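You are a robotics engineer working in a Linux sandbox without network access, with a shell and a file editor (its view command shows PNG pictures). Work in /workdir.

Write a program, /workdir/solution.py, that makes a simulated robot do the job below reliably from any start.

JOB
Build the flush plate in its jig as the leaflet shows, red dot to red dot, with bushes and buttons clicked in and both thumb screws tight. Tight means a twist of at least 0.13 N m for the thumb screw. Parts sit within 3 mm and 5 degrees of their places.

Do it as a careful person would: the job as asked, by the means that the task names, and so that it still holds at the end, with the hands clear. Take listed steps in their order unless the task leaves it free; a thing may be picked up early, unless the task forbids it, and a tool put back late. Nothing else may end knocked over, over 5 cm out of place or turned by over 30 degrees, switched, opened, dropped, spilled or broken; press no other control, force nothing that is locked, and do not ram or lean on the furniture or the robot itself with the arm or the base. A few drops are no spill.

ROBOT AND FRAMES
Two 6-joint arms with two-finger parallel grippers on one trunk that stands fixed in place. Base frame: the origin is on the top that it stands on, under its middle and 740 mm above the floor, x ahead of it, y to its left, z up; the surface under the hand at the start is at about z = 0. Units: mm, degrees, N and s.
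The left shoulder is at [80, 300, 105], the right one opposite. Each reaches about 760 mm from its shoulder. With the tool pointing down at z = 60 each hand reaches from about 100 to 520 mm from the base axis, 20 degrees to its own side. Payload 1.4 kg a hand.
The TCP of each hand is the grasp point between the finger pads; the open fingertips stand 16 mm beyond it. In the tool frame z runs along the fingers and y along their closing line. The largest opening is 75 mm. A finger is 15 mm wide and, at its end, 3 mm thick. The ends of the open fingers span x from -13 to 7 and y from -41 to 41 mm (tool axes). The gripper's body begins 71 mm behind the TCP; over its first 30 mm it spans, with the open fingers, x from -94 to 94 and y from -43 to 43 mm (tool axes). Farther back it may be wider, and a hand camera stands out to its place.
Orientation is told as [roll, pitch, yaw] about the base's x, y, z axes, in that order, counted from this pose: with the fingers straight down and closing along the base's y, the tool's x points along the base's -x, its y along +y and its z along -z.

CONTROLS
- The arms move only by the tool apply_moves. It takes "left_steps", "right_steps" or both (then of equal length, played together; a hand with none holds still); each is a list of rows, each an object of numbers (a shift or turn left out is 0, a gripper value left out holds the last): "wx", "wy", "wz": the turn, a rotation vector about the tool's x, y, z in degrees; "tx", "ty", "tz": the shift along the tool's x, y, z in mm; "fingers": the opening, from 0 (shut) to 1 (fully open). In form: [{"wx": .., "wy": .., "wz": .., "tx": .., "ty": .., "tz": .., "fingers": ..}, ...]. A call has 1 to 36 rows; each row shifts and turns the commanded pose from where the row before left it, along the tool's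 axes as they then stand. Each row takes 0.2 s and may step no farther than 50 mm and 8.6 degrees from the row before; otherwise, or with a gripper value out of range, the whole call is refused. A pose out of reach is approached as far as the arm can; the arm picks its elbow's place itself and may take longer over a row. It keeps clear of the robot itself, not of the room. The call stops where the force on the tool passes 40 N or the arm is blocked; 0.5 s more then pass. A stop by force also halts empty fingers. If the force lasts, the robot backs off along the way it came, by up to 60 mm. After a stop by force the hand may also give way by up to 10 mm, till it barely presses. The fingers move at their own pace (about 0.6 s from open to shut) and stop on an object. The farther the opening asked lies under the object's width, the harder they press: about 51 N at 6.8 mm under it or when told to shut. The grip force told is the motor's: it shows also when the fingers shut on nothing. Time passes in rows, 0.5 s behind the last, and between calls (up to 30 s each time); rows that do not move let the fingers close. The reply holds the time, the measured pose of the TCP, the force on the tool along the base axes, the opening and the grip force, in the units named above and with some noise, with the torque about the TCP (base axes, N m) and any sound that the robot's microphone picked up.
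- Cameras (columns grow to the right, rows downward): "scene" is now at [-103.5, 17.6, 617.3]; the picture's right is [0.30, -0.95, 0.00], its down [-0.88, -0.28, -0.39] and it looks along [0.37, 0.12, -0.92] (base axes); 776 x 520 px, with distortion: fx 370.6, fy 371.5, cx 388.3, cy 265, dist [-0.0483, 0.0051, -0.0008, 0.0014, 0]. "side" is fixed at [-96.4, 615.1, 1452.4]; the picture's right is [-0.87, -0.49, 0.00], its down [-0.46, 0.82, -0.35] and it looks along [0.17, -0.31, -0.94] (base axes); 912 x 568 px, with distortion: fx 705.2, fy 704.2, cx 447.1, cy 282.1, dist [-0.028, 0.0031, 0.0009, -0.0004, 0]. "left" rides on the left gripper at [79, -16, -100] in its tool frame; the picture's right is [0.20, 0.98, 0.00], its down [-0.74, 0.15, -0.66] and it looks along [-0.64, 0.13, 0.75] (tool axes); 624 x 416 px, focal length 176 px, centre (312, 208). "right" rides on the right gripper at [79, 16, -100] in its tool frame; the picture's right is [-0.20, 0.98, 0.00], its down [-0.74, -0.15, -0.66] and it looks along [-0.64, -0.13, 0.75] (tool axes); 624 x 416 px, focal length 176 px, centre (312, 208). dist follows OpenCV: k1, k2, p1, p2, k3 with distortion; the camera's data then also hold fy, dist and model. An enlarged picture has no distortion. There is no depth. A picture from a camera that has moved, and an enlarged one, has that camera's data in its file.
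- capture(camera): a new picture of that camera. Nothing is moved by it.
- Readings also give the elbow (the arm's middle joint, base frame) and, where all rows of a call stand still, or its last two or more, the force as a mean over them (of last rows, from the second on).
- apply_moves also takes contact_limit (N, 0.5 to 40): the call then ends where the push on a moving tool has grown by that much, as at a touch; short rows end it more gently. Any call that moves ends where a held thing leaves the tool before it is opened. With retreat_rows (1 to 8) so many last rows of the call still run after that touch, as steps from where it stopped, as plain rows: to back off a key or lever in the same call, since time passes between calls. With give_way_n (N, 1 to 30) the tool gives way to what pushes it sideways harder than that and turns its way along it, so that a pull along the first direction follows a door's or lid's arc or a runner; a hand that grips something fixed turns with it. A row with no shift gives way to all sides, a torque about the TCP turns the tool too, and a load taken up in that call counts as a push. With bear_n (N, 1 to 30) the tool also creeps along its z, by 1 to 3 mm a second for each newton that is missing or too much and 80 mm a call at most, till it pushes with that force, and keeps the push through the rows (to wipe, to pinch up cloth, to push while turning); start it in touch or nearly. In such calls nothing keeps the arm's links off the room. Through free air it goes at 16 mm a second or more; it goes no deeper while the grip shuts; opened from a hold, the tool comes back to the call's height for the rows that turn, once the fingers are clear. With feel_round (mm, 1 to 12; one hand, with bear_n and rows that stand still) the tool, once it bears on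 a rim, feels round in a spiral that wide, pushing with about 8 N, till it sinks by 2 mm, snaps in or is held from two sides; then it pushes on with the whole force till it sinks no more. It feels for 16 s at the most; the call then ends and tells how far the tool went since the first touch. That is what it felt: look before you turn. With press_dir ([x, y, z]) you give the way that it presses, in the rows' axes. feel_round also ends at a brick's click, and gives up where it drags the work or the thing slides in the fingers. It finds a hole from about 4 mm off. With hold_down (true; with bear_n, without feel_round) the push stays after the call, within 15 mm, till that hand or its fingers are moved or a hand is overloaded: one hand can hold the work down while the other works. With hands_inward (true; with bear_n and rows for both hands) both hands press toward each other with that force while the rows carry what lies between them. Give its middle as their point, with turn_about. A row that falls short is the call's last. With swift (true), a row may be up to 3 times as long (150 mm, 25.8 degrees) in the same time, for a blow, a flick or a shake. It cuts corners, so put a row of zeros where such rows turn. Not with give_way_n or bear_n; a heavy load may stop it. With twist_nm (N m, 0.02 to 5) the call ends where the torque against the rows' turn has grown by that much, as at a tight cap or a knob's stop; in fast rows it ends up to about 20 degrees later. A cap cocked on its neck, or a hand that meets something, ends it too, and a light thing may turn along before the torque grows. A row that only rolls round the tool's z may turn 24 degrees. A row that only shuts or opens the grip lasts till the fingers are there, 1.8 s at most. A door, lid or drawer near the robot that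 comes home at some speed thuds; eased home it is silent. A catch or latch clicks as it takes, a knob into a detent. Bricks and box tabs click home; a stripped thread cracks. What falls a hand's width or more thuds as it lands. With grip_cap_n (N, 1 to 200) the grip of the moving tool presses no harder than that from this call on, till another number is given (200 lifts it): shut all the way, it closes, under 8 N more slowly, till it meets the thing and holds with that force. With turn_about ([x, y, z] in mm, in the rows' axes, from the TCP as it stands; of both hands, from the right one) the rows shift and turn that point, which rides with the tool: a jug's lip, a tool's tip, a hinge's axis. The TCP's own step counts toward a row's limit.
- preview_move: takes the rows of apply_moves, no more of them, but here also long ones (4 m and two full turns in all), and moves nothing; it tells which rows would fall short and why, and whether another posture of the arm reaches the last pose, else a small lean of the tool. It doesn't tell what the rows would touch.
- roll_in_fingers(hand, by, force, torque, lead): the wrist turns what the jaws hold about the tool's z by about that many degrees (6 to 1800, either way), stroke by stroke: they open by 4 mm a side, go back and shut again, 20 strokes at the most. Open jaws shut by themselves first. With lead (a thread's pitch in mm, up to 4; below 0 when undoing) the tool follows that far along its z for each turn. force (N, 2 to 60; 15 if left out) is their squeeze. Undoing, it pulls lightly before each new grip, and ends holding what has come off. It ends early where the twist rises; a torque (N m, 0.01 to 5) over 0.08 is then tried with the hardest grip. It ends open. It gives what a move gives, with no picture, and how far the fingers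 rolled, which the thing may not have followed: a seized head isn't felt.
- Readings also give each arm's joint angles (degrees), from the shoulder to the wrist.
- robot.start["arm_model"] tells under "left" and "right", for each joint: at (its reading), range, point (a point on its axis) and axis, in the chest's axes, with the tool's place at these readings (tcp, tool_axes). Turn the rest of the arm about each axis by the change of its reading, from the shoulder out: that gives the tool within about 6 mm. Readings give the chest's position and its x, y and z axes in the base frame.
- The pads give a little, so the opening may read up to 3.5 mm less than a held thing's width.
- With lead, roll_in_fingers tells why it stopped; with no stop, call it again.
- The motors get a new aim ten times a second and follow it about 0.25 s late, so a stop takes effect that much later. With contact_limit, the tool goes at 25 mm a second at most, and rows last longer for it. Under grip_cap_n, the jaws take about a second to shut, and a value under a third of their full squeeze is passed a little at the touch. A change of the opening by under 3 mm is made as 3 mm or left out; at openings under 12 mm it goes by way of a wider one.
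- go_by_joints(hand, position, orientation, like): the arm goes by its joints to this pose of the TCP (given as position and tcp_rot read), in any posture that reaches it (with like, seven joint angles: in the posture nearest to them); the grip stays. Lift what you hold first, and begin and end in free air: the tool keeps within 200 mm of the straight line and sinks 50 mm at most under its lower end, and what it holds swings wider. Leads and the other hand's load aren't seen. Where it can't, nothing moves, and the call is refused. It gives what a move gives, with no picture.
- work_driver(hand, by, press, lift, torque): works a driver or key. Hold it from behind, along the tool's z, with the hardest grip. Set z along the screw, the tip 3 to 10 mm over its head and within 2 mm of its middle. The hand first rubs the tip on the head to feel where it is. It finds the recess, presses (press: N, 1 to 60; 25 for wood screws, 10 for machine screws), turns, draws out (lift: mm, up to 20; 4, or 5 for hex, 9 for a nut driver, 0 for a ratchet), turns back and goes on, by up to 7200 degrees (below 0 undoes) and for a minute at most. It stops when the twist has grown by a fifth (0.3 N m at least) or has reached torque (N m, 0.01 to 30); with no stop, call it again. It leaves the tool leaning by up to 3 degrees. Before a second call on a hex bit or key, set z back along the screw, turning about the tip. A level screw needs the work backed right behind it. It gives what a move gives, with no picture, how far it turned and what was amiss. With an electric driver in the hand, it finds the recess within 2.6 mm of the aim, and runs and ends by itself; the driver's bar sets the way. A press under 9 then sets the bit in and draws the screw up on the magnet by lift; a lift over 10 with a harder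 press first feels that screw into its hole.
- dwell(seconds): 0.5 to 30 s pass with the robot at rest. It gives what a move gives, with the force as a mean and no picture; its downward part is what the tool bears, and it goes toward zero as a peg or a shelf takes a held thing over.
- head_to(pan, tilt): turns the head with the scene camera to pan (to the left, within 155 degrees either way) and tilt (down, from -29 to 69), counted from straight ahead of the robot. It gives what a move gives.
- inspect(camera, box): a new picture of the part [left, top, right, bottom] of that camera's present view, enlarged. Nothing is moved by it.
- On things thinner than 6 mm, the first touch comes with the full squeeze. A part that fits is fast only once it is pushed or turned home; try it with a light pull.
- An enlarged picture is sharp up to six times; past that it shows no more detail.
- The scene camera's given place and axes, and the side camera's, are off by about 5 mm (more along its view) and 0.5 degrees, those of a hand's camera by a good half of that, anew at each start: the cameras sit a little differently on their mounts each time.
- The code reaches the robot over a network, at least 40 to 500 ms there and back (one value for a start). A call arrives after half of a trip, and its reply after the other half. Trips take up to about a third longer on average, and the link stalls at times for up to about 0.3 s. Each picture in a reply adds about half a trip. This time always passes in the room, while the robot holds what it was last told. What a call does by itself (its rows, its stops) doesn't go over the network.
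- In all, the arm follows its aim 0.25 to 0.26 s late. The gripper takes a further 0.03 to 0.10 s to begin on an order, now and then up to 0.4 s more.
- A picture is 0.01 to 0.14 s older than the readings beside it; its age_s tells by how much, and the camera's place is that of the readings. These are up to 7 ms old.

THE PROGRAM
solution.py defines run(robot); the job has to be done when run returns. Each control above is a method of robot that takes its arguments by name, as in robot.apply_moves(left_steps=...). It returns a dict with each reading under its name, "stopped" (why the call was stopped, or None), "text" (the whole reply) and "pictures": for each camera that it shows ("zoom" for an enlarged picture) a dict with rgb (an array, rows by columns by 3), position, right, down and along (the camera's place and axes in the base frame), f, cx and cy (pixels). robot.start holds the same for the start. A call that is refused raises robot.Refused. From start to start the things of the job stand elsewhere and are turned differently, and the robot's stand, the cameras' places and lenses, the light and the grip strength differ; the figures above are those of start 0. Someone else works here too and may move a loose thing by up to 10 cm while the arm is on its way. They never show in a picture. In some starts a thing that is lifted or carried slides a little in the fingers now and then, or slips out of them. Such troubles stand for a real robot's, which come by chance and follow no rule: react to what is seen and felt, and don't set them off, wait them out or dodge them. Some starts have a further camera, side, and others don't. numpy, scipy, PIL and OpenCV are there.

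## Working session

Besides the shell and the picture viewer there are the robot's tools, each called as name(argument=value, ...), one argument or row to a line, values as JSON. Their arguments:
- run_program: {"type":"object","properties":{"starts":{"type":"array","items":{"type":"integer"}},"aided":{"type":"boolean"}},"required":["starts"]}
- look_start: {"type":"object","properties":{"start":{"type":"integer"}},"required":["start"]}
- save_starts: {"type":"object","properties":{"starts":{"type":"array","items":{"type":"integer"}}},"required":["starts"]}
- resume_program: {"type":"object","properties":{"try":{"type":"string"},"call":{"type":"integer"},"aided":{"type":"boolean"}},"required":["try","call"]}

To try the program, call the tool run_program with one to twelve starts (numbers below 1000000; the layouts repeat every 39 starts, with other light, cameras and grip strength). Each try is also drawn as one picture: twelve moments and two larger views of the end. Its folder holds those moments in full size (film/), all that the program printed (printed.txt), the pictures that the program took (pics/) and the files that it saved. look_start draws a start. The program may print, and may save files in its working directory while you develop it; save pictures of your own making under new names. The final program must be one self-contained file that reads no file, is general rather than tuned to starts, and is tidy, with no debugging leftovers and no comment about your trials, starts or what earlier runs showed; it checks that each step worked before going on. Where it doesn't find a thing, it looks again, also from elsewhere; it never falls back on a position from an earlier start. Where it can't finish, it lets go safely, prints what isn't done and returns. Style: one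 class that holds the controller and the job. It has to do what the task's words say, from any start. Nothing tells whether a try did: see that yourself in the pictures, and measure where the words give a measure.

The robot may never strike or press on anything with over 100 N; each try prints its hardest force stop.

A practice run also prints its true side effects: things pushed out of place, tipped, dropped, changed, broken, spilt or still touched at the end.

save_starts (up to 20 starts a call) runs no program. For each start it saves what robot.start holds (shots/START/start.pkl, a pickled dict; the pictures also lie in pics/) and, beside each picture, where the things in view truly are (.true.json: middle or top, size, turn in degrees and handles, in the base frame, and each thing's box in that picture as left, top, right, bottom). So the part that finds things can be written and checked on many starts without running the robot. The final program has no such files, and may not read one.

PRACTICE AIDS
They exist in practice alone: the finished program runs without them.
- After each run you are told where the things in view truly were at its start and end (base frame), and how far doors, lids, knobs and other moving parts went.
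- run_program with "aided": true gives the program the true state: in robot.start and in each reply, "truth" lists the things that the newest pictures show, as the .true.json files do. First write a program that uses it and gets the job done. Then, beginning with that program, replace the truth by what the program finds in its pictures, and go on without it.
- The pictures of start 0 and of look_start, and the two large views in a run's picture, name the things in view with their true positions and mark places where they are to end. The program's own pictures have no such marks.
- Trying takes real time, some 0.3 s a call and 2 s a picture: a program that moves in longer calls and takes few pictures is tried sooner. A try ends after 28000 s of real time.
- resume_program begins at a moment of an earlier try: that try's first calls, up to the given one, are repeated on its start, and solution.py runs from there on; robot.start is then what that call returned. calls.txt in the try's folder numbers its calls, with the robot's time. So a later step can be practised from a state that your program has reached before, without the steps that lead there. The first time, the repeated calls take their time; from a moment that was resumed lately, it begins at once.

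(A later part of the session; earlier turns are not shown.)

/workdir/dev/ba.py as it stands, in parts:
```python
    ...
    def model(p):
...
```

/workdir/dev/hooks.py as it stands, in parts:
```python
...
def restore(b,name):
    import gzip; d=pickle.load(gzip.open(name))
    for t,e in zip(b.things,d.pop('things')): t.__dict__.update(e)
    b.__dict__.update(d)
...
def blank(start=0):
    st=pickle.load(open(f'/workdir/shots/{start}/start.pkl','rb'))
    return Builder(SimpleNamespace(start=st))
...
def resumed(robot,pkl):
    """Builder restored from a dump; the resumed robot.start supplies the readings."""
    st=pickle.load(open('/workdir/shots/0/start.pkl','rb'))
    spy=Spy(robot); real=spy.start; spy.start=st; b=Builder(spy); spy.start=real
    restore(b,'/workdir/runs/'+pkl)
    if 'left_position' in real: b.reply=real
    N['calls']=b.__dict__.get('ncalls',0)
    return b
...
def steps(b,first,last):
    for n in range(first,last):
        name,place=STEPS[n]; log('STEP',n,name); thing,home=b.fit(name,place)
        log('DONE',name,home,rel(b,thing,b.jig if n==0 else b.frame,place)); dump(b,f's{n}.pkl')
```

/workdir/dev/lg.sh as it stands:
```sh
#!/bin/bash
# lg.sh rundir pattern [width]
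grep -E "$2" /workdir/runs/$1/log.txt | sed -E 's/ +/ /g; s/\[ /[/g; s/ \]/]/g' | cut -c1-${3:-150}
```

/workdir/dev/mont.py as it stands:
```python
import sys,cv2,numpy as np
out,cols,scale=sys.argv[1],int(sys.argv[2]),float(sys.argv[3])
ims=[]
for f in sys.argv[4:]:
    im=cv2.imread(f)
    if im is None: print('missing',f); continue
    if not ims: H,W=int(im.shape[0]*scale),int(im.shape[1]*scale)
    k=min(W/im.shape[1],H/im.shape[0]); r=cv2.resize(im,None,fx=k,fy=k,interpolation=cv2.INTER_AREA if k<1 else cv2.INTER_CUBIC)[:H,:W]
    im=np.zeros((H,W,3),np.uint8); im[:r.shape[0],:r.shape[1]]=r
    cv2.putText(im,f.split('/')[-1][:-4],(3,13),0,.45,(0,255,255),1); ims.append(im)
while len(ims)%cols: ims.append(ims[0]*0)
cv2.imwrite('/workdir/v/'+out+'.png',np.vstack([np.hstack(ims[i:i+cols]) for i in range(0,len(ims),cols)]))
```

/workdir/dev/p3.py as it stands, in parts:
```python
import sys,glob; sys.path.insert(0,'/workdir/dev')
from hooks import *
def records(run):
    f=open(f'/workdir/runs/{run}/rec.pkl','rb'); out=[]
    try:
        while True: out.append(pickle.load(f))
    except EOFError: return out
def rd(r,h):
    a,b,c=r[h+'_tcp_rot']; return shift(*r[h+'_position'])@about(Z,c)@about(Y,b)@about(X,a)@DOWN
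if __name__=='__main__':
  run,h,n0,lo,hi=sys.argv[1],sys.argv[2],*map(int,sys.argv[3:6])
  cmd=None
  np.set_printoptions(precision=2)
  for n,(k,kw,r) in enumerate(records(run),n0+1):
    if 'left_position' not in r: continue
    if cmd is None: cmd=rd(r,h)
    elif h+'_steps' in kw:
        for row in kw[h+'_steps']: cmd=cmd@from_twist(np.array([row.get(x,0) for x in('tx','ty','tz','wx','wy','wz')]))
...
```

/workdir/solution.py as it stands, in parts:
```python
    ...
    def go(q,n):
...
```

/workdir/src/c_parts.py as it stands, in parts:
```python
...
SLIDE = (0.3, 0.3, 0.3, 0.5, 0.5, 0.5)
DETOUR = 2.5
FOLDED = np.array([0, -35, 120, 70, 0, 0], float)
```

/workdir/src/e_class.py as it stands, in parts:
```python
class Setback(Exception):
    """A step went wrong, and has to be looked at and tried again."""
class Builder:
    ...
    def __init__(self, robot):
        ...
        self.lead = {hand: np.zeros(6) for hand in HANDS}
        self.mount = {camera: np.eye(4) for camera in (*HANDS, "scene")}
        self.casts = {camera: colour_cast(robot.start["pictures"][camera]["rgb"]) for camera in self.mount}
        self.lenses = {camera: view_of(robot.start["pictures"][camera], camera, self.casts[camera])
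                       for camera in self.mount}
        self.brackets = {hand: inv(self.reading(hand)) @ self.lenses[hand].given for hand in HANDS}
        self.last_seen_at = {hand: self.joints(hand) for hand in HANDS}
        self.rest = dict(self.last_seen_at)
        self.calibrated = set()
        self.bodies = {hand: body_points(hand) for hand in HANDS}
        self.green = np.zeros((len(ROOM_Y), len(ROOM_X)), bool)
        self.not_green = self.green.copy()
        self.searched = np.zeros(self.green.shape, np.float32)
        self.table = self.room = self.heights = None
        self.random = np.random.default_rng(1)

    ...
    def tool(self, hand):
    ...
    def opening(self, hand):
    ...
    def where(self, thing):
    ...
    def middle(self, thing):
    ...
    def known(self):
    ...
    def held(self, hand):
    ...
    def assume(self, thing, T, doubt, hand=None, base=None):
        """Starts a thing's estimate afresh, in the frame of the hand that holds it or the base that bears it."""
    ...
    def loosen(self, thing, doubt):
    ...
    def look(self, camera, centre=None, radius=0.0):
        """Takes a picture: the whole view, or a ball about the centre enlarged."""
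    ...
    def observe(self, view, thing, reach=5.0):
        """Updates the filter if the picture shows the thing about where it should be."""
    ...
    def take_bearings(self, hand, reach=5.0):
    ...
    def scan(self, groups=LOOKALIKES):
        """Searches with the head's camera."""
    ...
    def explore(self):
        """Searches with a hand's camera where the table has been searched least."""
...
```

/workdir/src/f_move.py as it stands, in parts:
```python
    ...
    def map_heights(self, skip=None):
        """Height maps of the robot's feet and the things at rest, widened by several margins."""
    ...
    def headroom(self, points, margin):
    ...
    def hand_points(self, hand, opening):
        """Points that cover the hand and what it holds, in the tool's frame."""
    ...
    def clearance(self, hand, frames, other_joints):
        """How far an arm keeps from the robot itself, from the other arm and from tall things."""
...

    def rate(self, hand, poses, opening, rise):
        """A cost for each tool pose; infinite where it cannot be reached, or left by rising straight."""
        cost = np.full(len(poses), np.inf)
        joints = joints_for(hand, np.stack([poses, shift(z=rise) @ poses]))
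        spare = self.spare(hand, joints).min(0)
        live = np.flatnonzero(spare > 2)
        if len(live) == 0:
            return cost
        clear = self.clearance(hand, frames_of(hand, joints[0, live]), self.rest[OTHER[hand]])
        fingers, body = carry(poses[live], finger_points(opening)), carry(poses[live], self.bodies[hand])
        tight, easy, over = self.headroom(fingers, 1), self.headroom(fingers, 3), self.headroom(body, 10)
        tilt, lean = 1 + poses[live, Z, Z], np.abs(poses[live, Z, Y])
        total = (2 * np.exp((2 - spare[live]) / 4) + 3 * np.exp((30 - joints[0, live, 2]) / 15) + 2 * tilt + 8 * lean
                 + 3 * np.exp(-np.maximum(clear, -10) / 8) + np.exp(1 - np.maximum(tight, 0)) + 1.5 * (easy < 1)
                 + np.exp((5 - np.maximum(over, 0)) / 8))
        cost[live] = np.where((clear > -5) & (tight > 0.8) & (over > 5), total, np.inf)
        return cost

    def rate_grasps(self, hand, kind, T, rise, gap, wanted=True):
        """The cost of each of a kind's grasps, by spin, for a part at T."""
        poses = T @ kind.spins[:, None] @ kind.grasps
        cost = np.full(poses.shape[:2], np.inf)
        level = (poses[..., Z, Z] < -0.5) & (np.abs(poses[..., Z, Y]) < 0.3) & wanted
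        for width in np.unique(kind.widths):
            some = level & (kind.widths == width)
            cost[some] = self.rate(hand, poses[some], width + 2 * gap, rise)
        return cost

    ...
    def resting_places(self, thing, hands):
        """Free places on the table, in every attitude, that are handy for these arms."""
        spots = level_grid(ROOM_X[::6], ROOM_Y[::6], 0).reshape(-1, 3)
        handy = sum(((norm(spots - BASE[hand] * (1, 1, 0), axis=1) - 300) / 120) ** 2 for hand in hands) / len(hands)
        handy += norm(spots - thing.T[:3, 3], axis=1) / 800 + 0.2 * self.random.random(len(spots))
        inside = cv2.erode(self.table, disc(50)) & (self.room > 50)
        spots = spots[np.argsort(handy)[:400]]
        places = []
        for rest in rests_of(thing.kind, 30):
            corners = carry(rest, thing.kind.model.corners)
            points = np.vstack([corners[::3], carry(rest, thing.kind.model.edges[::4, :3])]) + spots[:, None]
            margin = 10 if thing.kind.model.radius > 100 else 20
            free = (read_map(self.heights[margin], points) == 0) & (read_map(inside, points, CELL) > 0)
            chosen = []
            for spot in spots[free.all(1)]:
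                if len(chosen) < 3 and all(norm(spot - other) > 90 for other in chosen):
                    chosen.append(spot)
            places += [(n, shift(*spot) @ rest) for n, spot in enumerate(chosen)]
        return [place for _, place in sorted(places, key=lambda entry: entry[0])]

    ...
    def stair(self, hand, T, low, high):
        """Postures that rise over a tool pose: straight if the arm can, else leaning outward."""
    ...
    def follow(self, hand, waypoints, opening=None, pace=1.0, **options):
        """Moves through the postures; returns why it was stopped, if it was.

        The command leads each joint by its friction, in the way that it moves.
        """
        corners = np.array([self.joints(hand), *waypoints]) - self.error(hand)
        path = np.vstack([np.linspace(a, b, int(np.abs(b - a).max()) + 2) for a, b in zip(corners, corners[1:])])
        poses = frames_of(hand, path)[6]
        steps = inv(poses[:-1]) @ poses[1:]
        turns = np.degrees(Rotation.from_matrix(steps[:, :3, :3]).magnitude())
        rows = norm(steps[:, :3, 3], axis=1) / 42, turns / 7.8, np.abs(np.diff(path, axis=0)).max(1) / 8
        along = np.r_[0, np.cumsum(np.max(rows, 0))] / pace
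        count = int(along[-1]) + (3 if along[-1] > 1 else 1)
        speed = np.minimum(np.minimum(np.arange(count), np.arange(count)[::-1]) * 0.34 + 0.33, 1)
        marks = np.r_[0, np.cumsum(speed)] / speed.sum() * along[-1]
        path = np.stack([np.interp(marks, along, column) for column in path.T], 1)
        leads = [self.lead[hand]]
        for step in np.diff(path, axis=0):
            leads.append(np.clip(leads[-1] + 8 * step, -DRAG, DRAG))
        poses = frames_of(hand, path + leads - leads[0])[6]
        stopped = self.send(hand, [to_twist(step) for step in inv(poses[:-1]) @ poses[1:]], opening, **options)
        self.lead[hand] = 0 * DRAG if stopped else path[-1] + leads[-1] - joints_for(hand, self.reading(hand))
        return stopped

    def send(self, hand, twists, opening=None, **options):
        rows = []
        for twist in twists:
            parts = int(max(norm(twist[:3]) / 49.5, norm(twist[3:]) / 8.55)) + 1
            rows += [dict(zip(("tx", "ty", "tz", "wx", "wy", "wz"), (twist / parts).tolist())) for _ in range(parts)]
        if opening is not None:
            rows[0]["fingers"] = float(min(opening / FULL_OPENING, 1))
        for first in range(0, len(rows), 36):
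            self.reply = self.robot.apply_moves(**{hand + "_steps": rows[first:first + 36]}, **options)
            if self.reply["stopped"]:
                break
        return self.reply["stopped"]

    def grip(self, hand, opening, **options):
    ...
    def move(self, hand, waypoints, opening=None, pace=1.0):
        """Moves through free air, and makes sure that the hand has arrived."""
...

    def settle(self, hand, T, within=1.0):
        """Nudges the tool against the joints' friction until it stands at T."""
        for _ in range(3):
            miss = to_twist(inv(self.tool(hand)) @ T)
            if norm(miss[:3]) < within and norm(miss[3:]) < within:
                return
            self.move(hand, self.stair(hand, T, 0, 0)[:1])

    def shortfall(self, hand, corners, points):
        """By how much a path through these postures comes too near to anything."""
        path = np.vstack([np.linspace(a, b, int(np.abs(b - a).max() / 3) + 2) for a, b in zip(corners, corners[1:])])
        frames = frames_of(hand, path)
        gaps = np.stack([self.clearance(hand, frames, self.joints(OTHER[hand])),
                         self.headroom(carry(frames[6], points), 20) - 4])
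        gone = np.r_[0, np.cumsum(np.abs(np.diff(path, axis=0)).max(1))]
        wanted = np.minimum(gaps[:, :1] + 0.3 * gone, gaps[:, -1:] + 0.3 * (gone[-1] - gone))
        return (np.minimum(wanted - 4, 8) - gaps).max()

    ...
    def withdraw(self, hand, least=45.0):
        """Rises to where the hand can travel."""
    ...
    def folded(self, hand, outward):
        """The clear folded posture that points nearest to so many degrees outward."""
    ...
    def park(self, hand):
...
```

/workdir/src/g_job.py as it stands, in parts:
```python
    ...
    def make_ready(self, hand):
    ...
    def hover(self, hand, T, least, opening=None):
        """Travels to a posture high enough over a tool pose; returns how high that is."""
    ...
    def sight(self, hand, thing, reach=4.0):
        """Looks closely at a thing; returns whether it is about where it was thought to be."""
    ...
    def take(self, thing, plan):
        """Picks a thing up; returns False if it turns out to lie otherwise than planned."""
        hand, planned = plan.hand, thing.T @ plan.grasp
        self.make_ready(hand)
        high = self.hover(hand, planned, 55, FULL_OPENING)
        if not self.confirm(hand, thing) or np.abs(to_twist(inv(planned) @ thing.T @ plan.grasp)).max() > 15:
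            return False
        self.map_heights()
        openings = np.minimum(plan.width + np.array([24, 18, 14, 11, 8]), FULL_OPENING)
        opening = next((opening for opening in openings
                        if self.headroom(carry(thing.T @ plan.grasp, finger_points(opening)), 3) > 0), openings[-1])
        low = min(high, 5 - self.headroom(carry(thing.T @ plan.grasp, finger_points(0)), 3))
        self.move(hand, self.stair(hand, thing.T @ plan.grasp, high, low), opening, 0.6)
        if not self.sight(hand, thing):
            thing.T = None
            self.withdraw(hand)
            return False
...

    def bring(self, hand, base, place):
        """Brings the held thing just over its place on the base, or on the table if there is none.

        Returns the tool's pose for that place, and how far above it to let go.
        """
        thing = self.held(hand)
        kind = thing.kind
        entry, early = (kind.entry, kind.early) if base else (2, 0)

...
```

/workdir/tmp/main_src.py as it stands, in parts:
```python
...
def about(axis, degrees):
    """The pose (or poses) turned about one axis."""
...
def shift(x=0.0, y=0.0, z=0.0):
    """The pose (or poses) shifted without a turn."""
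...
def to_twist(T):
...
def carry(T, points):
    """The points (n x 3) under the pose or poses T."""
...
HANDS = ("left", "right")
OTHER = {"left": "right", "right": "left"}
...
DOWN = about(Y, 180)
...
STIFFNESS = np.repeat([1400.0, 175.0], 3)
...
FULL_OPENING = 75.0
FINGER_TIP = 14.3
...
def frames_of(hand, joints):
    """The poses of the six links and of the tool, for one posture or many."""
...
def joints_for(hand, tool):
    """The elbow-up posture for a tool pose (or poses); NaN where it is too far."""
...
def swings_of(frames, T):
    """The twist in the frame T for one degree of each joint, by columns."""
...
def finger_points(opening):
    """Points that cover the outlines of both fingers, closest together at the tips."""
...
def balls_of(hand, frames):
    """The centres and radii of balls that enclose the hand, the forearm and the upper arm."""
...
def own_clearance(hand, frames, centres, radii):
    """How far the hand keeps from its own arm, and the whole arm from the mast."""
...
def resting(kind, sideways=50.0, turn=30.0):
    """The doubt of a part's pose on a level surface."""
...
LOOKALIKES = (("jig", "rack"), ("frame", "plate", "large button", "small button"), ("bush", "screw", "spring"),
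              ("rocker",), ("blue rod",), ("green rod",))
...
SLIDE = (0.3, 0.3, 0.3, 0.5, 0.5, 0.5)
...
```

```bash
cd /workdir; python3 - <<'E'
p='src/f_move.py'; s=open(p).read()
a=s.index("    def rate(self"); b=s.index("    def rate_grasps")
s=s[:a]+'''    def rate(self, hand, poses, opening, rise, leeway=0):
        """A cost for each tool pose; infinite where it cannot be reached, or left by rising straight.

        A leeway of up to 1 gives up the margins.
        """
        cost = np.full(len(poses), np.inf)
        joints = joints_for(hand, np.stack([poses, shift(z=rise) @ poses]))
        spare = self.spare(hand, joints).min(0)
        live = np.flatnonzero(spare > 2 - 3 * leeway)
        if len(live) == 0:
            return cost
        clear = self.clearance(hand, frames_of(hand, joints[0, live]), self.rest[OTHER[hand]])
        fingers, body = carry(poses[live], finger_points(opening)), carry(poses[live], self.bodies[hand])
        tight, easy, over = self.headroom(fingers, 1), self.headroom(fingers, 3), self.headroom(body, 10)
        tilt, lean = 1 + poses[live, Z, Z], np.abs(poses[live, Z, Y])
        total = (2 * np.exp((2 - spare[live]) / 4) + 3 * np.exp((30 - joints[0, live, 2]) / 15) + 2 * tilt + 8 * lean
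                 + 3 * np.exp(-np.maximum(clear, -15) / 8) + np.exp(1 - np.maximum(tight, -1)) + 1.5 * (easy < 1)
                 + np.exp((5 - np.maximum(over, -5)) / 8))
        free = (clear > -5 - 10 * leeway) & (tight > 0.8 - 1.5 * leeway) & (over > 5 - 8 * leeway)
        cost[live] = np.where(free, total, np.inf)
        return cost

'''+s[b:]
s=s.replace("""            self.reply = self.robot.apply_moves(**{hand + "_steps": rows[first:first + 36]}, **options)
""","""            self.reply = self.robot.apply_moves(**{hand + "_steps": rows[first:first + 36]}, **options)
            self.clicked |= "snap" in self.reply.get("heard", "")
""")
a=s.index("    def settle(self"); b=s.index("    def shortfall")
s=s[:a]+'''    def settle(self, hand, T, within=1.0):
        """Nudges the tool against the joints' friction until it stands at T."""
        for _ in range(4):
            miss = to_twist(inv(self.tool(hand)) @ T)
            if norm(miss[:3]) < within and norm(miss[3:]) < within:
                return
            self.move(hand, self.stair(hand, T, 0, 0)[:1])
        if norm(self.tool(hand)[:3, 3] - T[:3, 3]) > within + 3:
            raise Setback(f"something holds the {hand} hand back")

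'''+s[b:]
open(p,'w').write(s)
p='src/e_class.py'; s=open(p).read()
s=s.replace("""        self.calibrated = set()
""","""        self.calibrated, self.clicked = set(), False
""")
open(p,'w').write(s)

p='src/g_job.py'; s=open(p).read()
a=s.index("    def bring(self"); 
s=s[:a]+'''    def choose_pose(self, hand, goal, entry, early):
        """The spin of the held thing that suits the goal best, how far above it to let go, and the cost."""
        thing = self.held(hand)
        earlies, spins = np.repeat([0, early / 2, early], len(thing.kind.spins)), np.tile(thing.kind.spins, (3, 1, 1))
        poses = shift(z=earlies) @ goal @ spins @ inv(thing.T)
        cost = self.rate(hand, poses, self.opening(hand) + 6, entry + 4 - early, 1) + earlies / (early + 1)
        cost += np.nan_to_num(np.abs(joints_for(hand, poses) - self.joints(hand)).max(-1)) / 300
        return spins[cost.argmin()], earlies[cost.argmin()], cost.min()

    def put_down(self, hand, wished=None):
        """Lays the held thing on the table, at the wished place if that can be done."""
        thing = self.held(hand)
        self.map_heights()
        for place in [wished] * (wished is not None) + self.resting_places(thing, {hand}):
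            spin, early, cost = self.choose_pose(hand, place, 4, 3)
            if cost < np.inf:
                break
        else:
            raise Setback(f"there is no place to lay the {thing.name} down")
        T = place @ spin @ inv(thing.T)
        high = self.hover(hand, T, 25)
        self.take_bearings(hand)
        self.move(hand, self.stair(hand, T, high, 10), pace=0.5)
        self.follow(hand, self.stair(hand, T, 10, early - 0.5), pace=0.2)
        self.release(hand)
        self.assume(thing, place @ spin, resting(thing.kind, 3, 8))
        self.withdraw(hand)

    def bring(self, hand, base, place):
        """Brings the held thing just over its place on the base.

        Returns the tool's pose for that place, and how far above it to let go.
        """
        thing = self.held(hand)
        kind = thing.kind
        self.map_heights()
        spin, early, cost = self.choose_pose(hand, base.T @ place, kind.entry, kind.early)
        if cost == np.inf:
            raise Setback(f"the {thing.name} cannot be put in as it is held")
        T = base.T @ place @ spin @ inv(thing.T)
        high = self.hover(hand, T, kind.entry + 22)
        clear = max(kind.entry + 6, 3 - self.headroom(carry(T, self.hand_points(hand, self.opening(hand))), 3))
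        self.loosen(thing, SLIDE)
        self.take_bearings(hand)
        for low, within in ((min(clear, high), 2.5), (kind.entry + 2, 1.2)):
            view = self.look(hand, (base.T @ place)[:3, 3] + (0, 0, kind.entry), 1.2 * kind.model.radius + 30)
            if not (self.observe(view, base, 3) and self.observe(view, thing, 3)):
                raise Setback(f"the {thing.name} or its place is not seen")
            T = base.T @ place @ spin @ inv(thing.T)
            self.move(hand, self.stair(hand, T, high, low), pace=0.5)
            self.settle(hand, shift(z=low) @ T, within)
            high = low
        return T, early

    def height_over(self, hand, T):
        return self.tool(hand)[Z, 3] - T[Z, 3]

    def insert(self, hand, T, early):
        """Lowers the held thing into its place, circling lightly wherever it catches."""
        radii, caught = [1.5, 2.5, 3.5], False
        while (high := self.height_over(hand, T)) > early + 1.2 and radii:
            low = max(high - 7, early - 1.5)
            if caught:
                circle = about(Z, np.arange(0, 720, 45))[:, :2, 0] * np.linspace(1, 0.5, 16)[:, None] * radii.pop(0)
                path = [self.stair(hand, shift(*xy) @ T, low, low)[0] for xy in [*circle, (0, 0)]]
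                self.follow(hand, path, pace=0.05)
            else:
                self.follow(hand, self.stair(hand, T, high, low), pace=0.2)
            caught = self.height_over(hand, T) > low + 2.5
        return self.height_over(hand, T) < early + 2

    def bear(self, hand, force):
        """Pushes straight down on what the tool touches, by aiming each joint as far as its stiffness asks."""
        joints = self.joints(hand)
        levers = swings_of(frames_of(hand, joints), shift(*self.tool(hand)[:3, 3]))[Z] * np.degrees(1)
        return self.follow(hand, [joints - force * levers / STIFFNESS], pace=20)

    def press(self, hand, most=32):
        """Pushes down ever harder until something clicks, and eases off."""
        for force in range(8, most + 1, 6):
            if self.clicked or self.bear(hand, force):
                break
        self.bear(hand, force / 3)
        self.bear(hand, 0)

    def release(self, hand, gap=4):
        thing = self.held(hand)
        T = self.where(thing)
        self.bear(hand, 0)
        self.grip(hand, self.opening(hand) + 2 + 2 * gap)
        self.assume(thing, T, (1, 1, 1, 2, 2, 2))

    # The job

    def lost(self):
        return [thing for thing in self.things if thing.T is None]

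    def survey(self):
        """Finds the table and the things on it, with the arms first as they stand and then out of the way."""
        self.scan(LOOKALIKES[:2])
        for hand in HANDS:
            self.rest[hand] = self.folded(hand, 65)
            self.park(hand)
        self.scan()
        for _ in range(6):
            if self.lost():
                self.explore()

    def fetch(self, thing, base, place):
        """Gets the thing into a hand with a grasp that suits its place, by way of the table if need be."""
        for _ in range(6):
            plan = self.plan(thing, base.T @ place)
            if not self.take(thing, plan):
                if thing.T is None:
                    raise Setback(f"the {thing.name} is not where it was")
            elif plan.stop is None:
                return plan.hand
            else:
                self.put_down(plan.hand, plan.stop)
        raise Setback(f"the {thing.name} cannot be got hold of")

    def fit(self, name, place):
        """One step of the leaflet."""
        base = self.jig if name == "frame" else self.frame
        thing = min((thing for thing in self.known() if thing.name == name and not thing.built),
                    key=lambda thing: norm(self.middle(thing) - (base.T @ place)[:3, 3]))
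        hand = self.fetch(thing, base, place)
        self.clicked = False
        home = self.insert(hand, *self.bring(hand, base, place))
        if name == "bush":
            self.press(hand)
            home = self.clicked
        self.release(hand)
        self.withdraw(hand)
        self.assume(thing, place, (1.5, 1.5, 1.5, 3, 3, 3), base=base)
        thing.built = True
        self.take_bearings(hand)
        self.sight(hand, thing)
        return thing, home
'''
s=s.replace("np.array([24, 18, 14, 11, 8])","np.array([24, 18, 14, 11, 8, 6])")
open(p,'w').write(s)
p='src/f_move.py'; s=open(p).read()
s=s.replace("""        handy += norm(spots - thing.T[:3, 3], axis=1) / 800""","""        handy += norm(spots - self.middle(thing), axis=1) / 800""")
open(p,'w').write(s)
E
cat dev/head.txt > solution.py; cat >> solution.py <<'E'
@guard
def run(robot):
    b=resumed(robot,'022_start0/s1.pkl'); b.clicked=False
    steps(b,2,12)
E
grep -n "Spy\|def resumed" dev/hooks.py | head; tail -3 runs/022_start0/calls.txt; grep DUMP runs/022_start0/log.txt
```

```text
12:class Spy:
82:def resumed(robot,pkl):
85:    spy=Spy(robot); real=spy.start; spy.start=st; b=Builder(spy); spy.start=real
159 208.6 s apply_moves
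160 209.4 s apply_moves
161 209.6 s inspect
[ 116  157.2] DUMP s1.pkl
[ 152  197.3] DUMP s2.pkl
```

resume_program(
  try="022_start0",
  call=116,
)

```text
start 0: the program ran to its end; ended at 303 s after 105 calls; force stops 0; side effects: none; picture: runs/024_start0/film.png
truly, at the start (base frame, mm): back frame middle [219.0, 504.0, 16.0], turned 118.0 degrees; face plate middle [494.0, 569.0, 7.0], turned 56.0 degrees; blue push rod middle [393.0, -145.0, 5.0], turned 85.0 degrees; rocker middle [54.0, -149.0, 5.0], turned -70.0 degrees; green push rod middle [213.0, -129.0, 21.0], turned 71.0 degrees; rocker middle [574.0, -177.0, 5.0], turned 170.0 degrees; spring middle [289.0, -40.0, 45.0], turned -90.0 degrees; spring middle [289.0, -80.0, 45.0], turned -90.0 degrees; spring middle [289.0, -120.0, 45.0], turned -90.0 degrees; spring middle [289.0, -160.0, 45.0], turned -90.0 degrees; guide bush middle [422.0, 271.0, 9.0], turned -48.0 degrees; thumb screw middle [169.0, -257.0, 11.0], turned 120.0 degrees; large button middle [467.0, 41.0, 8.0], turned -93.0 degrees; guide bush middle [356.0, -215.0, 9.0], turned 65.0 degrees; thumb screw middle [211.0, -327.0, 11.0], turned 93.0 degrees; small button middle [450.0, -74.0, 8.0], turned 94.0 degrees
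truly, at the end (base frame, mm): back frame middle [294.0, 180.0, 34.0], turned -90.0 degrees; face plate middle [494.0, 569.0, 7.0], turned 56.0 degrees; blue push rod middle [295.0, 241.0, 24.0], turned 132.0 degrees; rocker middle [54.0, -149.0, 5.0], turned -70.0 degrees; green push rod middle [293.0, 117.0, 25.0], turned 130.0 degrees; rocker middle [574.0, -177.0, 5.0], turned 170.0 degrees; spring middle [289.0, -40.0, 45.0], turned -90.0 degrees; spring middle [289.0, -80.0, 45.0], turned -90.0 degrees; spring middle [289.0, -120.0, 45.0], turned -90.0 degrees; spring middle [289.0, -160.0, 45.0], turned -90.0 degrees; guide bush middle [294.0, 242.0, 23.0], turned -36.0 degrees; thumb screw middle [169.0, -257.0, 11.0], turned 120.0 degrees; large button middle [467.0, 41.0, 8.0], turned -93.0 degrees; guide bush middle [294.0, 117.0, 24.0], turned 61.0 degrees; thumb screw middle [211.0, -327.0, 11.0], turned 93.0 degrees; small button middle [450.0, -74.0, 8.0], turned 94.0 degrees
                                      ~~~~~^^^^^^^^^^^^
  File "/workdir/runs/024_start0/main_src.py", line 1483, in fit
    hand = self.fetch(thing, base, place)
  File "/workdir/runs/024_start0/main_src.py", line 1469, in fetch
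    if not self.take(thing, plan):
           ~~~~~~~~~^^^^^^^^^^^^^
  File "/workdir/runs/024_start0/main_src.py", line 1336, in take
    self.move(hand, self.stair(hand, thing.T @ plan.grasp, high, low), opening, 0.6)
    ~~~~~~~~~^^^^^^^^^^^^^^^^^^^^^^^^^^^^^^^^^^^^^^^^^^^^^^^^^^^^^^^^^^^^^^^^^^^^^^^
  File "/workdir/runs/024_start0/main_src.py", line 1230, in move
    raise Setback(stopped or f"the {hand} arm falls short")
main.Setback: the left arm falls short

cpu 7 calls 221
```

```bash
cd /workdir; dev/lg.sh 024_start0 . 170 | sed -n '1,42p'; echo ...; dev/lg.sh 024_start0 'STEP|PLAN|INSERT|DONE|NO ' 170|tail -n +5; dev/lg.sh 024_start0 . 200 | grep -v "^ " | tail -9
```

```text
[116 157.8] STEP 2 bush
[116 157.8] PLAN bush [358.2 -217.2 7.8] tilt 0.6 yaw -2.3 right cost 2.0 rise 6 w 18 q [15.1 9.6 116.4 45.5 13.1 56.5] tilt 16 0.1s
[117 157.8] apply l 21 -> [126.5 453. 165.8] F [1.2 -0.1 1.6] w 26.7 0.0 
[118 163.1] apply r 17 f=75 -> [358.4 -206. 81.8] F [-2.4 -1. -1.6] w 75.0 0.0 
[119 167.2] see r jig OK sup 0.83 seen 0.21 chi 7.4 d [6.8 -3.3 -7. -0. -0.9 0.3] [296.7 177.7 0.4] tilt 0.0 yaw -90.2
[119 167.2] see r rack OK sup 0.95 seen 0.84 chi 12.5 d [0.4 -1.2 -2.1 -0.1 0.4 -0.2] [265.3 -142.3 0.9] tilt 0.3 yaw -90.3
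[119 167.2] see r frame OK sup 0.66 seen 0.02 chi 1.8 d [0.1 0.4 -0.6 -0. 0. 0.] [296.7 177.7 18.1] tilt 0.1 yaw -90.3
[120 167.2] see r bush OK sup 0.80 seen 1.00 chi 4.1 d [-1.7 0.3 0.4 0.2 -0.6 -0.3] [357. -217.5 7.9] tilt 1.0 yaw -2.7
[121 167.2] apply r 5 f=42 -> [358.3 -206.9 42.4] F [1. 0.7 1.5] w 42.0 0.0 
[122 169.6] see r bush OK sup 0.66 seen 1.00 chi 2.7 d [-0.8 -2.5 -0.3 -0.1 0. -0.2] [356.9 -217.7 7.9] tilt 1.1 yaw -2.7
[123 169.6] apply r 1 -> [356.8 -209.3 41.9] F [1.1 0.4 0.1] w 42.0 0.0 
[124 170.7] apply r 4 {'contact_limit': 12} -> [355.7 -209.9 28.5] F [-1.1 0.4 1.2] w 42.0 0.1 
[125 172.3] apply r 1 {'grip_cap_n': 60} f=0 -> [355.7 -210.2 28.1] F [2. 0.3 1.] w 16.6 50.9 
[126 173.9] apply r 4 -> [355.1 -211.1 44.1] F [0.4 0.7 -1.9] w 16.6 51.3 
[127 175.4] see r bush held OK sup 0.63 seen 0.69 chi 3.5 d [0. -0.5 0.1 -2.6 0.8 0.1] [355.9 -219.3 24.1] tilt 1.8 yaw -3.0
[128 175.4] apply r 11 -> [290.8 123.5 101.1] F [-3.3 -6.9 -2.8] w 16.6 51.7 
[129 178.6] see r jig OK sup 0.88 seen 0.62 chi 4.9 d [-3. 2.6 -2.6 0.2 0.4 -0.2] [296.8 177.1 0.4] tilt 0.1 yaw -90.2
[129 178.6] see r rack NO sup 0.00 seen 0.00 chi 0.0 d [0. 0. 0. 0. 0. 0.] [265.1 -142.6 0.9] tilt 0.2 yaw -90.3
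[129 178.6] see r frame OK sup 0.77 seen 0.76 chi 0.8 d [0. -0.2 -0.3 0. -0. -0.] [296.7 177.3 18.] tilt 0.1 yaw -90.4
[130 178.6] see r frame OK sup 0.73 seen 0.94 chi 0.3 d [-0.1 -0. -0. 0.1 0.1 0.] [296.7 177.2 18.] tilt 0.1 yaw -90.4
[130 178.6] see r bush held OK sup 0.59 seen 0.72 chi 2.0 d [0.1 -0.1 -0.2 -0.5 -0.5 0.] [299.6 107.9 75.7] tilt 1.5 yaw 0.1
[131 178.6] apply r 5 -> [286.4 132. 60.9] F [5.2 6.8 0.8] w 16.6 50.9 
[132 181.0] see r frame OK sup 0.72 seen 0.86 chi 2.1 d [-1.6 -0.7 0.3 0.1 0.3 0.] [296.7 177.1 18.] tilt 0.1 yaw -90.4
[132 181.0] see r bush held OK sup 0.64 seen 0.60 chi 1.5 d [0. 0. 0.2 0.1 -0. 0.1] [296.6 115.6 34.4] tilt 0.2 yaw -0.6
[133 181.0] apply r 1 -> [286.2 131. 58.1] F [2. 3.5 0.1] w 16.6 51.0 
[133 182.2] INSERT from [-2.5 -0.1 -9.2 -0.1 -0. 0.] early 0.0
[134 182.2] apply r 4 -> [286.4 132.4 51.1] F [0.5 0.5 1.1] w 16.6 50.4 
[135 183.7] apply r 1 -> [286.1 132.1 48.3] F [-2.8 -5.7 0.5] w 16.6 51.1 
[135 184.6] INSERTED True [-0. 0.6 -0.3]
[136 184.6] apply r 1 -> [285.4 131.7 46.2] F [-1.7 -3. 7.1] w 16.6 51.3 
[137 185.5] apply r 1 -> [285.2 130.8 44.9] F [0.5 1. 14.5] w 16.6 51.6 
[138 186.4] apply r 1 -> [283.2 130.5 43.1] F [-1. -3.5 19.4] w 16.6 50.8 
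[139 187.4] apply r 1 -> [282.3 128.3 40.] F [0.8 1. 26.7] w 16.6 51.7 
[140 188.3] apply r 1 -> [281. 126.4 34.6] F [0.2 2. 30.4] w 16.6 51.6 
[141 189.2] apply r 2 -> [285.1 130.3 45.1] F [-3.3 -4.2 10.9] w 16.6 50.9 
[142 190.3] apply r 2 -> [286.2 131.4 49.3] F [-3.1 -6.3 -1.] w 16.6 51.0 
[143 191.3] apply r 1 -> [285.9 131.7 55.4] F [2.6 4.8 1.4] w 16.6 51.2 
[144 192.2] apply r 1 f=27 -> [286. 131.5 55.1] F [1.6 1.1 0.1] w 26.7 0.0 
[145 193.3] apply r 5 -> [285.4 130.2 108.3] F [2.3 4.4 1.4] w 26.7 0.2 
[146 195.0] see r jig OK sup 0.90 seen 0.66 chi 1.6 d [-0.8 1.9 -1. 0.1 0.1 -0.1] [296.8 176.8 0.4] tilt 0.1 yaw -90.3
[146 195.0] see r rack NO sup 0.00 seen 0.00 chi 0.0 d [0. 0. 0. 0. 0. 0.] [265. -142.8 0.9] tilt 0.2 yaw -90.3
[146 195.0] see r frame OK sup 0.81 seen 0.75 chi 2.5 d [0.3 -0.3 -0.3 0. -0. 0.] [296.6 177. 18.] tilt 0.1 yaw -90.4
...
[135 184.6] INSERTED True [-0. 0.6 -0.3]
[146 195.0] see r rack NO sup 0.00 seen 0.00 chi 0.0 d [0. 0. 0. 0. 0. 0.] [265. -142.8 0.9] tilt 0.2 yaw -90.3
[147 195.0] DONE bush False [-0.1 0.1 0.6] tilt 0.5 yaw -0.8
[147 195.0] STEP 3 blue rod
[147 195.0] PLAN blue rod [402.8 -149.9 6.9] tilt 80.9 yaw -7.3 right cost 6.4 rise 6 w 14 q [20.3 33.5 85.3 59.5 -0.2 -27.5] tilt 2 via [160. -1.6 7.] tilt 80.0 yaw 90.0
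[149 199.6] see r frame NO sup 0.00 seen 0.00 chi 0.0 d [0. 0. 0. 0. 0. 0.] [296.7 176.7 18.] tilt 0.1 yaw -90.4
[163 218.2] PLAN blue rod [160. -1.6 7.] tilt 80.0 yaw 90.0 left cost 3.5 rise 6 w 14 q [-66.6 -5.7 139.5 13.4 -13.1 -19.5] tilt 35 0.2s
[182 246.6] INSERT from [19.2 0.4 -20.3 -0.2 0. 0.6] early 12.0
[184 249.5] INSERTED True [0. -1. 13.1]
[189 253.2] DONE blue rod True [0.6 0.4 -0.7] tilt 1.2 yaw -1.1
[189 253.2] STEP 4 green rod
[189 253.2] PLAN green rod [212.6 -131.4 29.8] tilt 3.7 yaw -4.3 right cost 2.4 rise 30 w 14 q [56.1 -16.7 137.1 45.3 -22.1 -57.7] tilt 26 0.3s
[208 281.7] INSERT from [-11.2 -0.5 -24.6 0.2 0.1 -0.4] early 6.0
[211 286.2] INSERTED True [-1. 0.2 6.2]
[216 289.9] DONE green rod True [-0.5 0.4 -0.4] tilt 1.6 yaw 3.2
[216 289.9] STEP 5 rocker
[216 289.9] PLAN rocker [58.5 -164.9 4.2] tilt 1.8 yaw -69.6 left cost 7.7 rise 6 w 12 q [-91.8 38.2 77.2 51.4 7.1 21.2] tilt 15 0.1s
[219 300.8] see l jig NO sup 0.00 seen 0.00 chi 0.0 d [0. 0. 0. 0. 0. 0.] [296.2 176.5 0.4] tilt 0.1 yaw -90.3
[219 300.8] see l frame NO sup 0.00 seen 0.00 chi 0.0 d [0. 0. 0. 0. 0. 0.] [295.8 176. 17.9] tilt 0.0 yaw -90.4
[217 289.9] apply r 19 -> [202.9 -405.1 172.6] F [2.9 0.8 3.5] w 22.6 0.1 
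[218 295.1] apply l 25 f=75 -> [64.9 -142.5 75.6] F [-0.1 2.7 -0.6] w 74.7 0.1 {'left hand out of reach, approached as far as the arm can': 'row 25 (row 25: the arm would meet the other arm; short by 
[219 300.8] see l jig NO sup 0.00 seen 0.00 chi 0.0 d [0. 0. 0. 0. 0. 0.] [296.2 176.5 0.4] tilt 0.1 yaw -90.3
[219 300.8] see l rack OK sup 0.93 seen 0.64 chi 10.3 d [6.2 -0.5 4.1 -0.8 -1.2 -0.3] [264.1 -143.4 0.9] tilt 0.2 yaw -90.4
[219 300.8] see l frame NO sup 0.00 seen 0.00 chi 0.0 d [0. 0. 0. 0. 0. 0.] [295.8 176. 17.9] tilt 0.0 yaw -90.4
[220 300.8] see l rocker OK sup 0.67 seen 1.00 chi 8.0 d [2. -1.2 2.3 -0.5 0.7 0.2] [58.3 -165.3 4.3] tilt 2.0 yaw -69.5
[221 300.8] apply l 5 f=36 -> [64.5 -143.4 75.2] F [0.3 11.3 -2.9] w 44.7 0.0 {'left hand out of reach, approached as far as the arm can': 'row 1 (row 1: the arm would meet the other arm; short by 7.0
[221 302.9] , thing.T @ plan.grasp, high, low), opening, 0.6)
main.Setback: the left arm falls short
```

```bash
cd /workdir/tmp; cat > t.py <<'E'
import sys; sys.path.insert(0,'/workdir/dev')
from p3 import *
np.set_printoptions(precision=1)
b=blank(0); restore(b,'/workdir/runs/024_start0/s4.pkl')
R=records('024_start0')
for k,kw,r in R[-4:]:
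    if 'left_position' in r:
        print([v for a,v in r.items() if 'reach' in a])
        b.reply=r; ql,qr=joints_for('left',rd(r,'left')),joints_for('right',rd(r,'right')); print(ql,qr,b.rest['right'],b.offset)
        c,ra=balls_of('left',frames_of('left',ql)); o,s=balls_of('right',frames_of('right',qr))
        d=norm(c[:,None]-o,axis=-1)-s-ra[:,None]; i,j=np.unravel_index(d.argmin(),d.shape); print(d.min(),i,j,c[i],o[j])
        print('own',own_clearance('left',frames_of('left',ql),c,ra), np.round(c[:9]))
E
python3 t.py; python3 ../dev/mont.py a 3 .6 ../runs/024_start0/o/{0132,0147,0181,0189,0207,0216}.jpg; ls ../runs/024_start0/o | tr '\n' ' '
```

```text
['row 25 (row 25: the arm would meet the other arm; short by 10.0 mm and 1.0 degrees)']
[-90.5  36.6  66.6  63.8   7.   15.4] [-37.8 -36.8 120.4  67.3   0.7  -2.7] [-40. -35. 120.  70.   0.   0.] {'left': array([ 0.1, -0.1,  0.6, -0.7,  0.3,  5.4]), 'right': array([-1.1,  1.5, -0.6,  2.5, -1.9,  2. ])}
6.920750372610314 5 15 [  44.9 -195.1  163.9] [  13.3 -263.8  210.7]
own 14.751850523996922 [[ 105. -125.   82.]
 [  21. -149.   77.]
 [ 105. -125.  135.]
 [  16. -151.  130.]
 [ 101. -179.  167.]
 [  45. -195.  164.]
 [  56. -130.  170.]
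 [  14.  -45.  166.]
 [  57. -150.  250.]]
['row 1 (row 1: the arm would meet the other arm; short by 7.0 mm and 1.0 degrees)']
[-90.6  36.7  66.5  63.7   7.1  15.4] [-37.8 -36.8 120.4  67.3   0.7  -2.7] [-40. -35. 120.  70.   0.   0.] {'left': array([ 0.1, -0.1,  0.6, -0.7,  0.3,  5.4]), 'right': array([-1.1,  1.5, -0.6,  2.5, -1.9,  2. ])}
6.243499656763348 5 15 [  44.2 -195.9  163.6] [  13.3 -263.8  210.7]
own 14.742339359752165 [[ 105. -125.   81.]
 [  20. -150.   76.]
 [ 104. -126.  135.]
 [  16. -152.  130.]
 [ 100. -180.  167.]
 [  44. -196.  164.]
 [  56. -131.  170.]
 [  13.  -45.  166.]
 [  56. -150.  250.]]
missing ../runs/024_start0/o/0181.jpg
0119.jpg 0120.jpg 0122.jpg 0127.jpg 0129.jpg 0130.jpg 0132.jpg 0146.jpg 0147.jpg 0149.jpg 0150.jpg 0152.jpg 0156.jpg 0158.jpg 0166.jpg 0167.jpg 0169.jpg 0174.jpg 0176.jpg 0177.jpg 0179.jpg 0188.jpg 0189.jpg 0192.jpg 0193.jpg 0195.jpg 0202.jpg 0204.jpg 0205.jpg 0207.jpg 0215.jpg 0216.jpg 0219.jpg 0220.jpg [ WARN:0@0.013] global loadsave.cpp:275 findDecoder imread_('../runs/024_start0/o/0181.jpg'): can't open/read file: check file path/integrity
```

View /workdir/v/a.png

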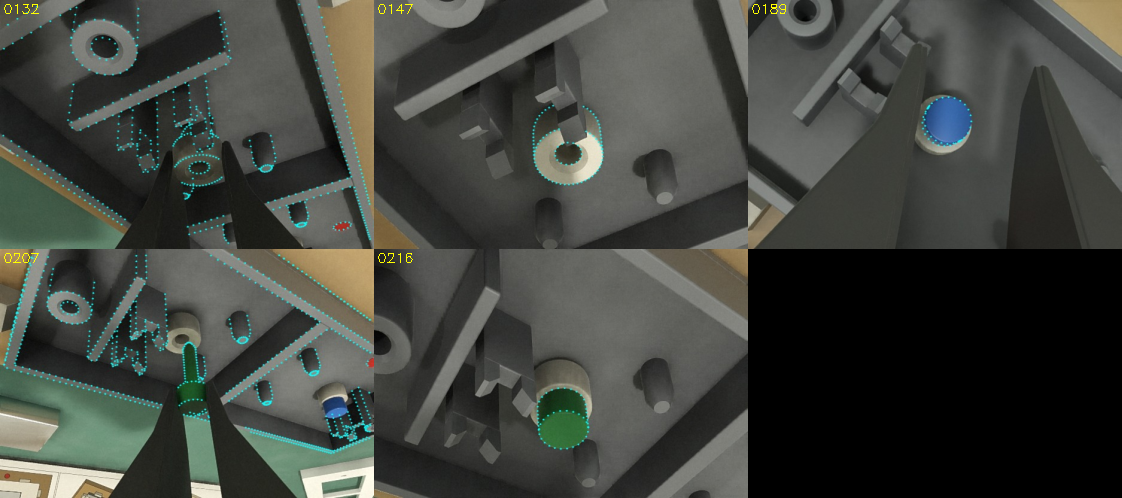

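```bash
cd /workdir; python3 - <<'E'
p='src/f_move.py'; s=open(p).read()
s=s.replace("poses = frames_of(hand, path + leads - leads[0])[6]","poses = frames_of(hand, path + leads)[6]")
s=s.replace("""        clear = self.clearance(hand, frames_of(hand, joints[0, live]), self.rest[OTHER[hand]])
""","""        raised = joints_for(hand, shift(z=HOVER) @ poses[live])
        postures = np.stack([joints[0, live], np.where(np.isnan(raised), joints[1, live], raised)])
        clear = self.clearance(hand, frames_of(hand, postures), self.rest[OTHER[hand]]).min(0)
""")
s=s.replace("(clear > -5 - 10 * leeway)","(clear > -5 - 5 * leeway)")
open(p,'w').write(s)
p='src/c_parts.py'; s=open(p).read()
s=s.replace("DETOUR = 2.5\n","DETOUR = 2.5\nHOVER = 55\n")
open(p,'w').write(s)
p='src/g_job.py'; s=open(p).read()
s=s.replace("self.hover(hand, planned, 55, FULL_OPENING)","self.hover(hand, planned, HOVER, FULL_OPENING)")
s=s.replace('''    def release(self''','''    def touch(self, thing, point, opening, headings):
        """Sets the finger tips of the handier arm on a point of a thing's top; returns the hand."""
        tips = np.array([about(Z, heading) @ DOWN @ about(Y, tilt) @ shift(-np.interp(tilt, (-5, 5), (6.3, -5.1)), 0,
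                                                                       -FINGER_TIP)
                         for heading, tilt in product(headings, range(-40, 41, 5))])
        tips = shift(*point) @ tips
        self.map_heights()
        costs = np.array([self.rate(hand, shift(z=2) @ thing.T @ tips, opening, 10, 1) for hand in HANDS])
        if costs.min() == np.inf:
            raise Setback(f"no finger reaches the {thing.name}")
        hand, tip = HANDS[costs.min(1).argmin()], tips[costs.min(0).argmin()]
        self.make_ready(hand)
        high = self.hover(hand, thing.T @ tip, 40, FULL_OPENING)
        self.take_bearings(hand)
        self.sight(hand, thing)
        self.move(hand, self.stair(hand, thing.T @ tip, high, 6), opening, 0.5)
        self.settle(hand, shift(z=6) @ thing.T @ tip, 1.5)
        self.follow(hand, self.stair(hand, thing.T @ tip, 6, -2), pace=0.2)
        return hand

    def release(self''')
s=s.replace("""        self.sight(hand, thing)
        return thing, home
""","""        self.sight(hand, thing)
        if name == "bush" and not self.clicked:
            hand = self.touch(thing, (0, 0, 10), 8, range(0, 360, 15))
            self.press(hand)
            self.withdraw(hand)
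            home = self.clicked
        return thing, home
""")
open(p,'w').write(s)
E
cd tmp; python3 -c "
import sys; sys.path.insert(0,'/workdir/dev')
from hooks import *
for t in (-30,0,30):
    T=DOWN@about(Y,t)@shift(-np.interp(t,(-5,5),(6.3,-5.1)),0,-FINGER_TIP); p=carry(T,finger_points(8)); print(t,p[p[:,2].argmin()])
"
```

```text
-30 [0.  4.1 0. ]
0 [5.7 4.1 0. ]
30 [0.  4.1 0. ]
```

resume_program(
  try="022_start0",
  call=116,
)

```text
start 0: the program ran to its end; ended at 180 s after 15 calls; force stops 0; side effects: fp bush1 is still touched; picture: runs/025_start0/film.png
truly, at the start (base frame, mm): back frame middle [219.0, 504.0, 16.0], turned 118.0 degrees; face plate middle [494.0, 569.0, 7.0], turned 56.0 degrees; blue push rod middle [393.0, -145.0, 5.0], turned 85.0 degrees; rocker middle [54.0, -149.0, 5.0], turned -70.0 degrees; green push rod middle [213.0, -129.0, 21.0], turned 71.0 degrees; rocker middle [574.0, -177.0, 5.0], turned 170.0 degrees; spring middle [289.0, -40.0, 45.0], turned -90.0 degrees; spring middle [289.0, -80.0, 45.0], turned -90.0 degrees; spring middle [289.0, -120.0, 45.0], turned -90.0 degrees; spring middle [289.0, -160.0, 45.0], turned -90.0 degrees; guide bush middle [422.0, 271.0, 9.0], turned -48.0 degrees; thumb screw middle [169.0, -257.0, 11.0], turned 120.0 degrees; large button middle [467.0, 41.0, 8.0], turned -93.0 degrees; guide bush middle [356.0, -215.0, 9.0], turned 65.0 degrees; thumb screw middle [211.0, -327.0, 11.0], turned 93.0 degrees; small button middle [450.0, -74.0, 8.0], turned 94.0 degrees
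truly, at the end (base frame, mm): back frame middle [295.0, 180.0, 34.0], turned -90.0 degrees; face plate middle [494.0, 569.0, 7.0], turned 56.0 degrees; blue push rod middle [393.0, -145.0, 5.0], turned 85.0 degrees; rocker middle [54.0, -149.0, 5.0], turned -70.0 degrees; green push rod middle [213.0, -129.0, 21.0], turned 71.0 degrees; rocker middle [574.0, -177.0, 5.0], turned 170.0 degrees; spring middle [289.0, -40.0, 45.0], turned -90.0 degrees; spring middle [289.0, -80.0, 45.0], turned -90.0 degrees; spring middle [289.0, -120.0, 45.0], turned -90.0 degrees; spring middle [289.0, -160.0, 45.0], turned -90.0 degrees; guide bush middle [295.0, 242.0, 23.0], turned -37.0 degrees; thumb screw middle [169.0, -257.0, 11.0], turned 120.0 degrees; large button middle [467.0, 41.0, 8.0], turned -93.0 degrees; guide bush middle [355.0, -215.0, 23.0], turned 65.0 degrees; thumb screw middle [211.0, -327.0, 11.0], turned 93.0 degrees; small button middle [450.0, -74.0, 8.0], turned 94.0 degrees
ine 96, in run
    try: f(robot)
         ~^^^^^^^
  File "solution.py", line 7, in run
    steps(b,2,12)
    ~~~~~^^^^^^^^
  File "/workdir/dev/hooks.py", line 105, in steps
    name,place=STEPS[n]; log('STEP',n,name); thing,home=b.fit(name,place)
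                                                        ~~~~~^^^^^^^^^^^^
  File "/workdir/runs/025_start0/main_src.py", line 1508, in fit
    home = self.insert(hand, *self.bring(hand, base, place))
                              ~~~~~~~~~~^^^^^^^^^^^^^^^^^^^
  File "/workdir/runs/025_start0/main_src.py", line 1398, in bring
    raise Setback(f"the {thing.name} cannot be put in as it is held")
main.Setback: the bush cannot be put in as it is held

cpu 2 calls 131
```

```bash
cd /workdir; dev/lg.sh 025_start0 . 170 | head -24 | cut -c1-170 | grep -v "jig\|rack"
```

```text
[116 157.8] STEP 2 bush
[116 157.8] PLAN bush [358.2 -217.2 7.8] tilt 0.6 yaw -2.3 right cost 2.0 rise 6 w 18 q [15.1 9.6 116.4 45.5 13.1 56.5] tilt 16 0.1s
[117 157.8] apply l 21 -> [126.2 452.5 167.2] F [2.1 0. 0.2] w 26.7 0.0 
[118 163.1] apply r 17 f=75 -> [358.8 -206. 82.7] F [-1.9 -1.6 0.] w 75.0 0.0 
[119 167.2] see r frame OK sup 0.55 seen 0.02 chi 2.4 d [0. 0.7 -0.6 -0. 0. 0.] [296.7 177.7 18.2] tilt 0.1 yaw -90.3
[120 167.2] see r bush OK sup 0.80 seen 1.00 chi 3.8 d [-1.4 0.5 0.6 0.3 -0.6 -0.3] [357.1 -217.5 7.9] tilt 1.1 yaw -2.7
[121 167.2] apply r 5 f=42 -> [358.1 -207.3 41.7] F [0.2 0.1 1.2] w 42.0 0.0 
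[122 169.7] see r bush OK sup 0.65 seen 1.00 chi 4.8 d [-1.8 -3.4 -0.6 -0.3 0.1 -0.6] [356.9 -217.7 8.] tilt 1.2 yaw -3.1
[123 169.7] apply r 1 -> [354.6 -210.3 40.5] F [2.9 1.3 0.2] w 42.0 0.0 
[124 170.8] apply r 4 {'contact_limit': 12} -> [355. -210.2 27.4] F [-0.6 0.1 1.2] w 42.0 0.1 
[125 172.5] apply r 1 -> [354.7 -211.1 26.3] F [-2.2 0.3 -0.7] w 42.0 0.1 
[126 173.4] apply r 1 -> [357.9 -209.4 29.8] F [5.6 0.2 -0.3] w 42.0 0.0 
[127 174.4] apply r 1 -> [354.8 -211.5 27.6] F [-0.2 1.2 1.4] w 42.0 0.0 
[128 175.3] apply r 1 -> [354.6 -210.9 26.4] F [-4.6 -0.3 -0.7] w 42.0 0.0 
[129 176.2] apply r 1 {'grip_cap_n': 60} f=0 -> [354.8 -210.8 26.5] F [-1. -1. -0.2] w 16.6 50.5 
[130 177.7] apply r 4 -> [353.9 -211.3 40.5] F [0.2 0.3 -0.1] w 16.6 51.0 
[131 179.2] see r bush held OK sup 0.61 seen 0.67 chi 2.1 d [0.1 0.1 0.2 -2. 1. -0.] [354.7 -218.1 22.2] tilt 1.5 yaw -3.0
[131 179.2] elf.insert(hand, *self.bring(hand, base, place))
 ~~~~~~~~~~^^^^^^^^^^^^^^^^^^^
 File "/workdir/runs/025_start0/main_src.py", line 1398, in bring
 raise Setback(f"the {thing.name} cannot be put in as it is held")
main.Setback: the bush cannot be put in as it is held
```

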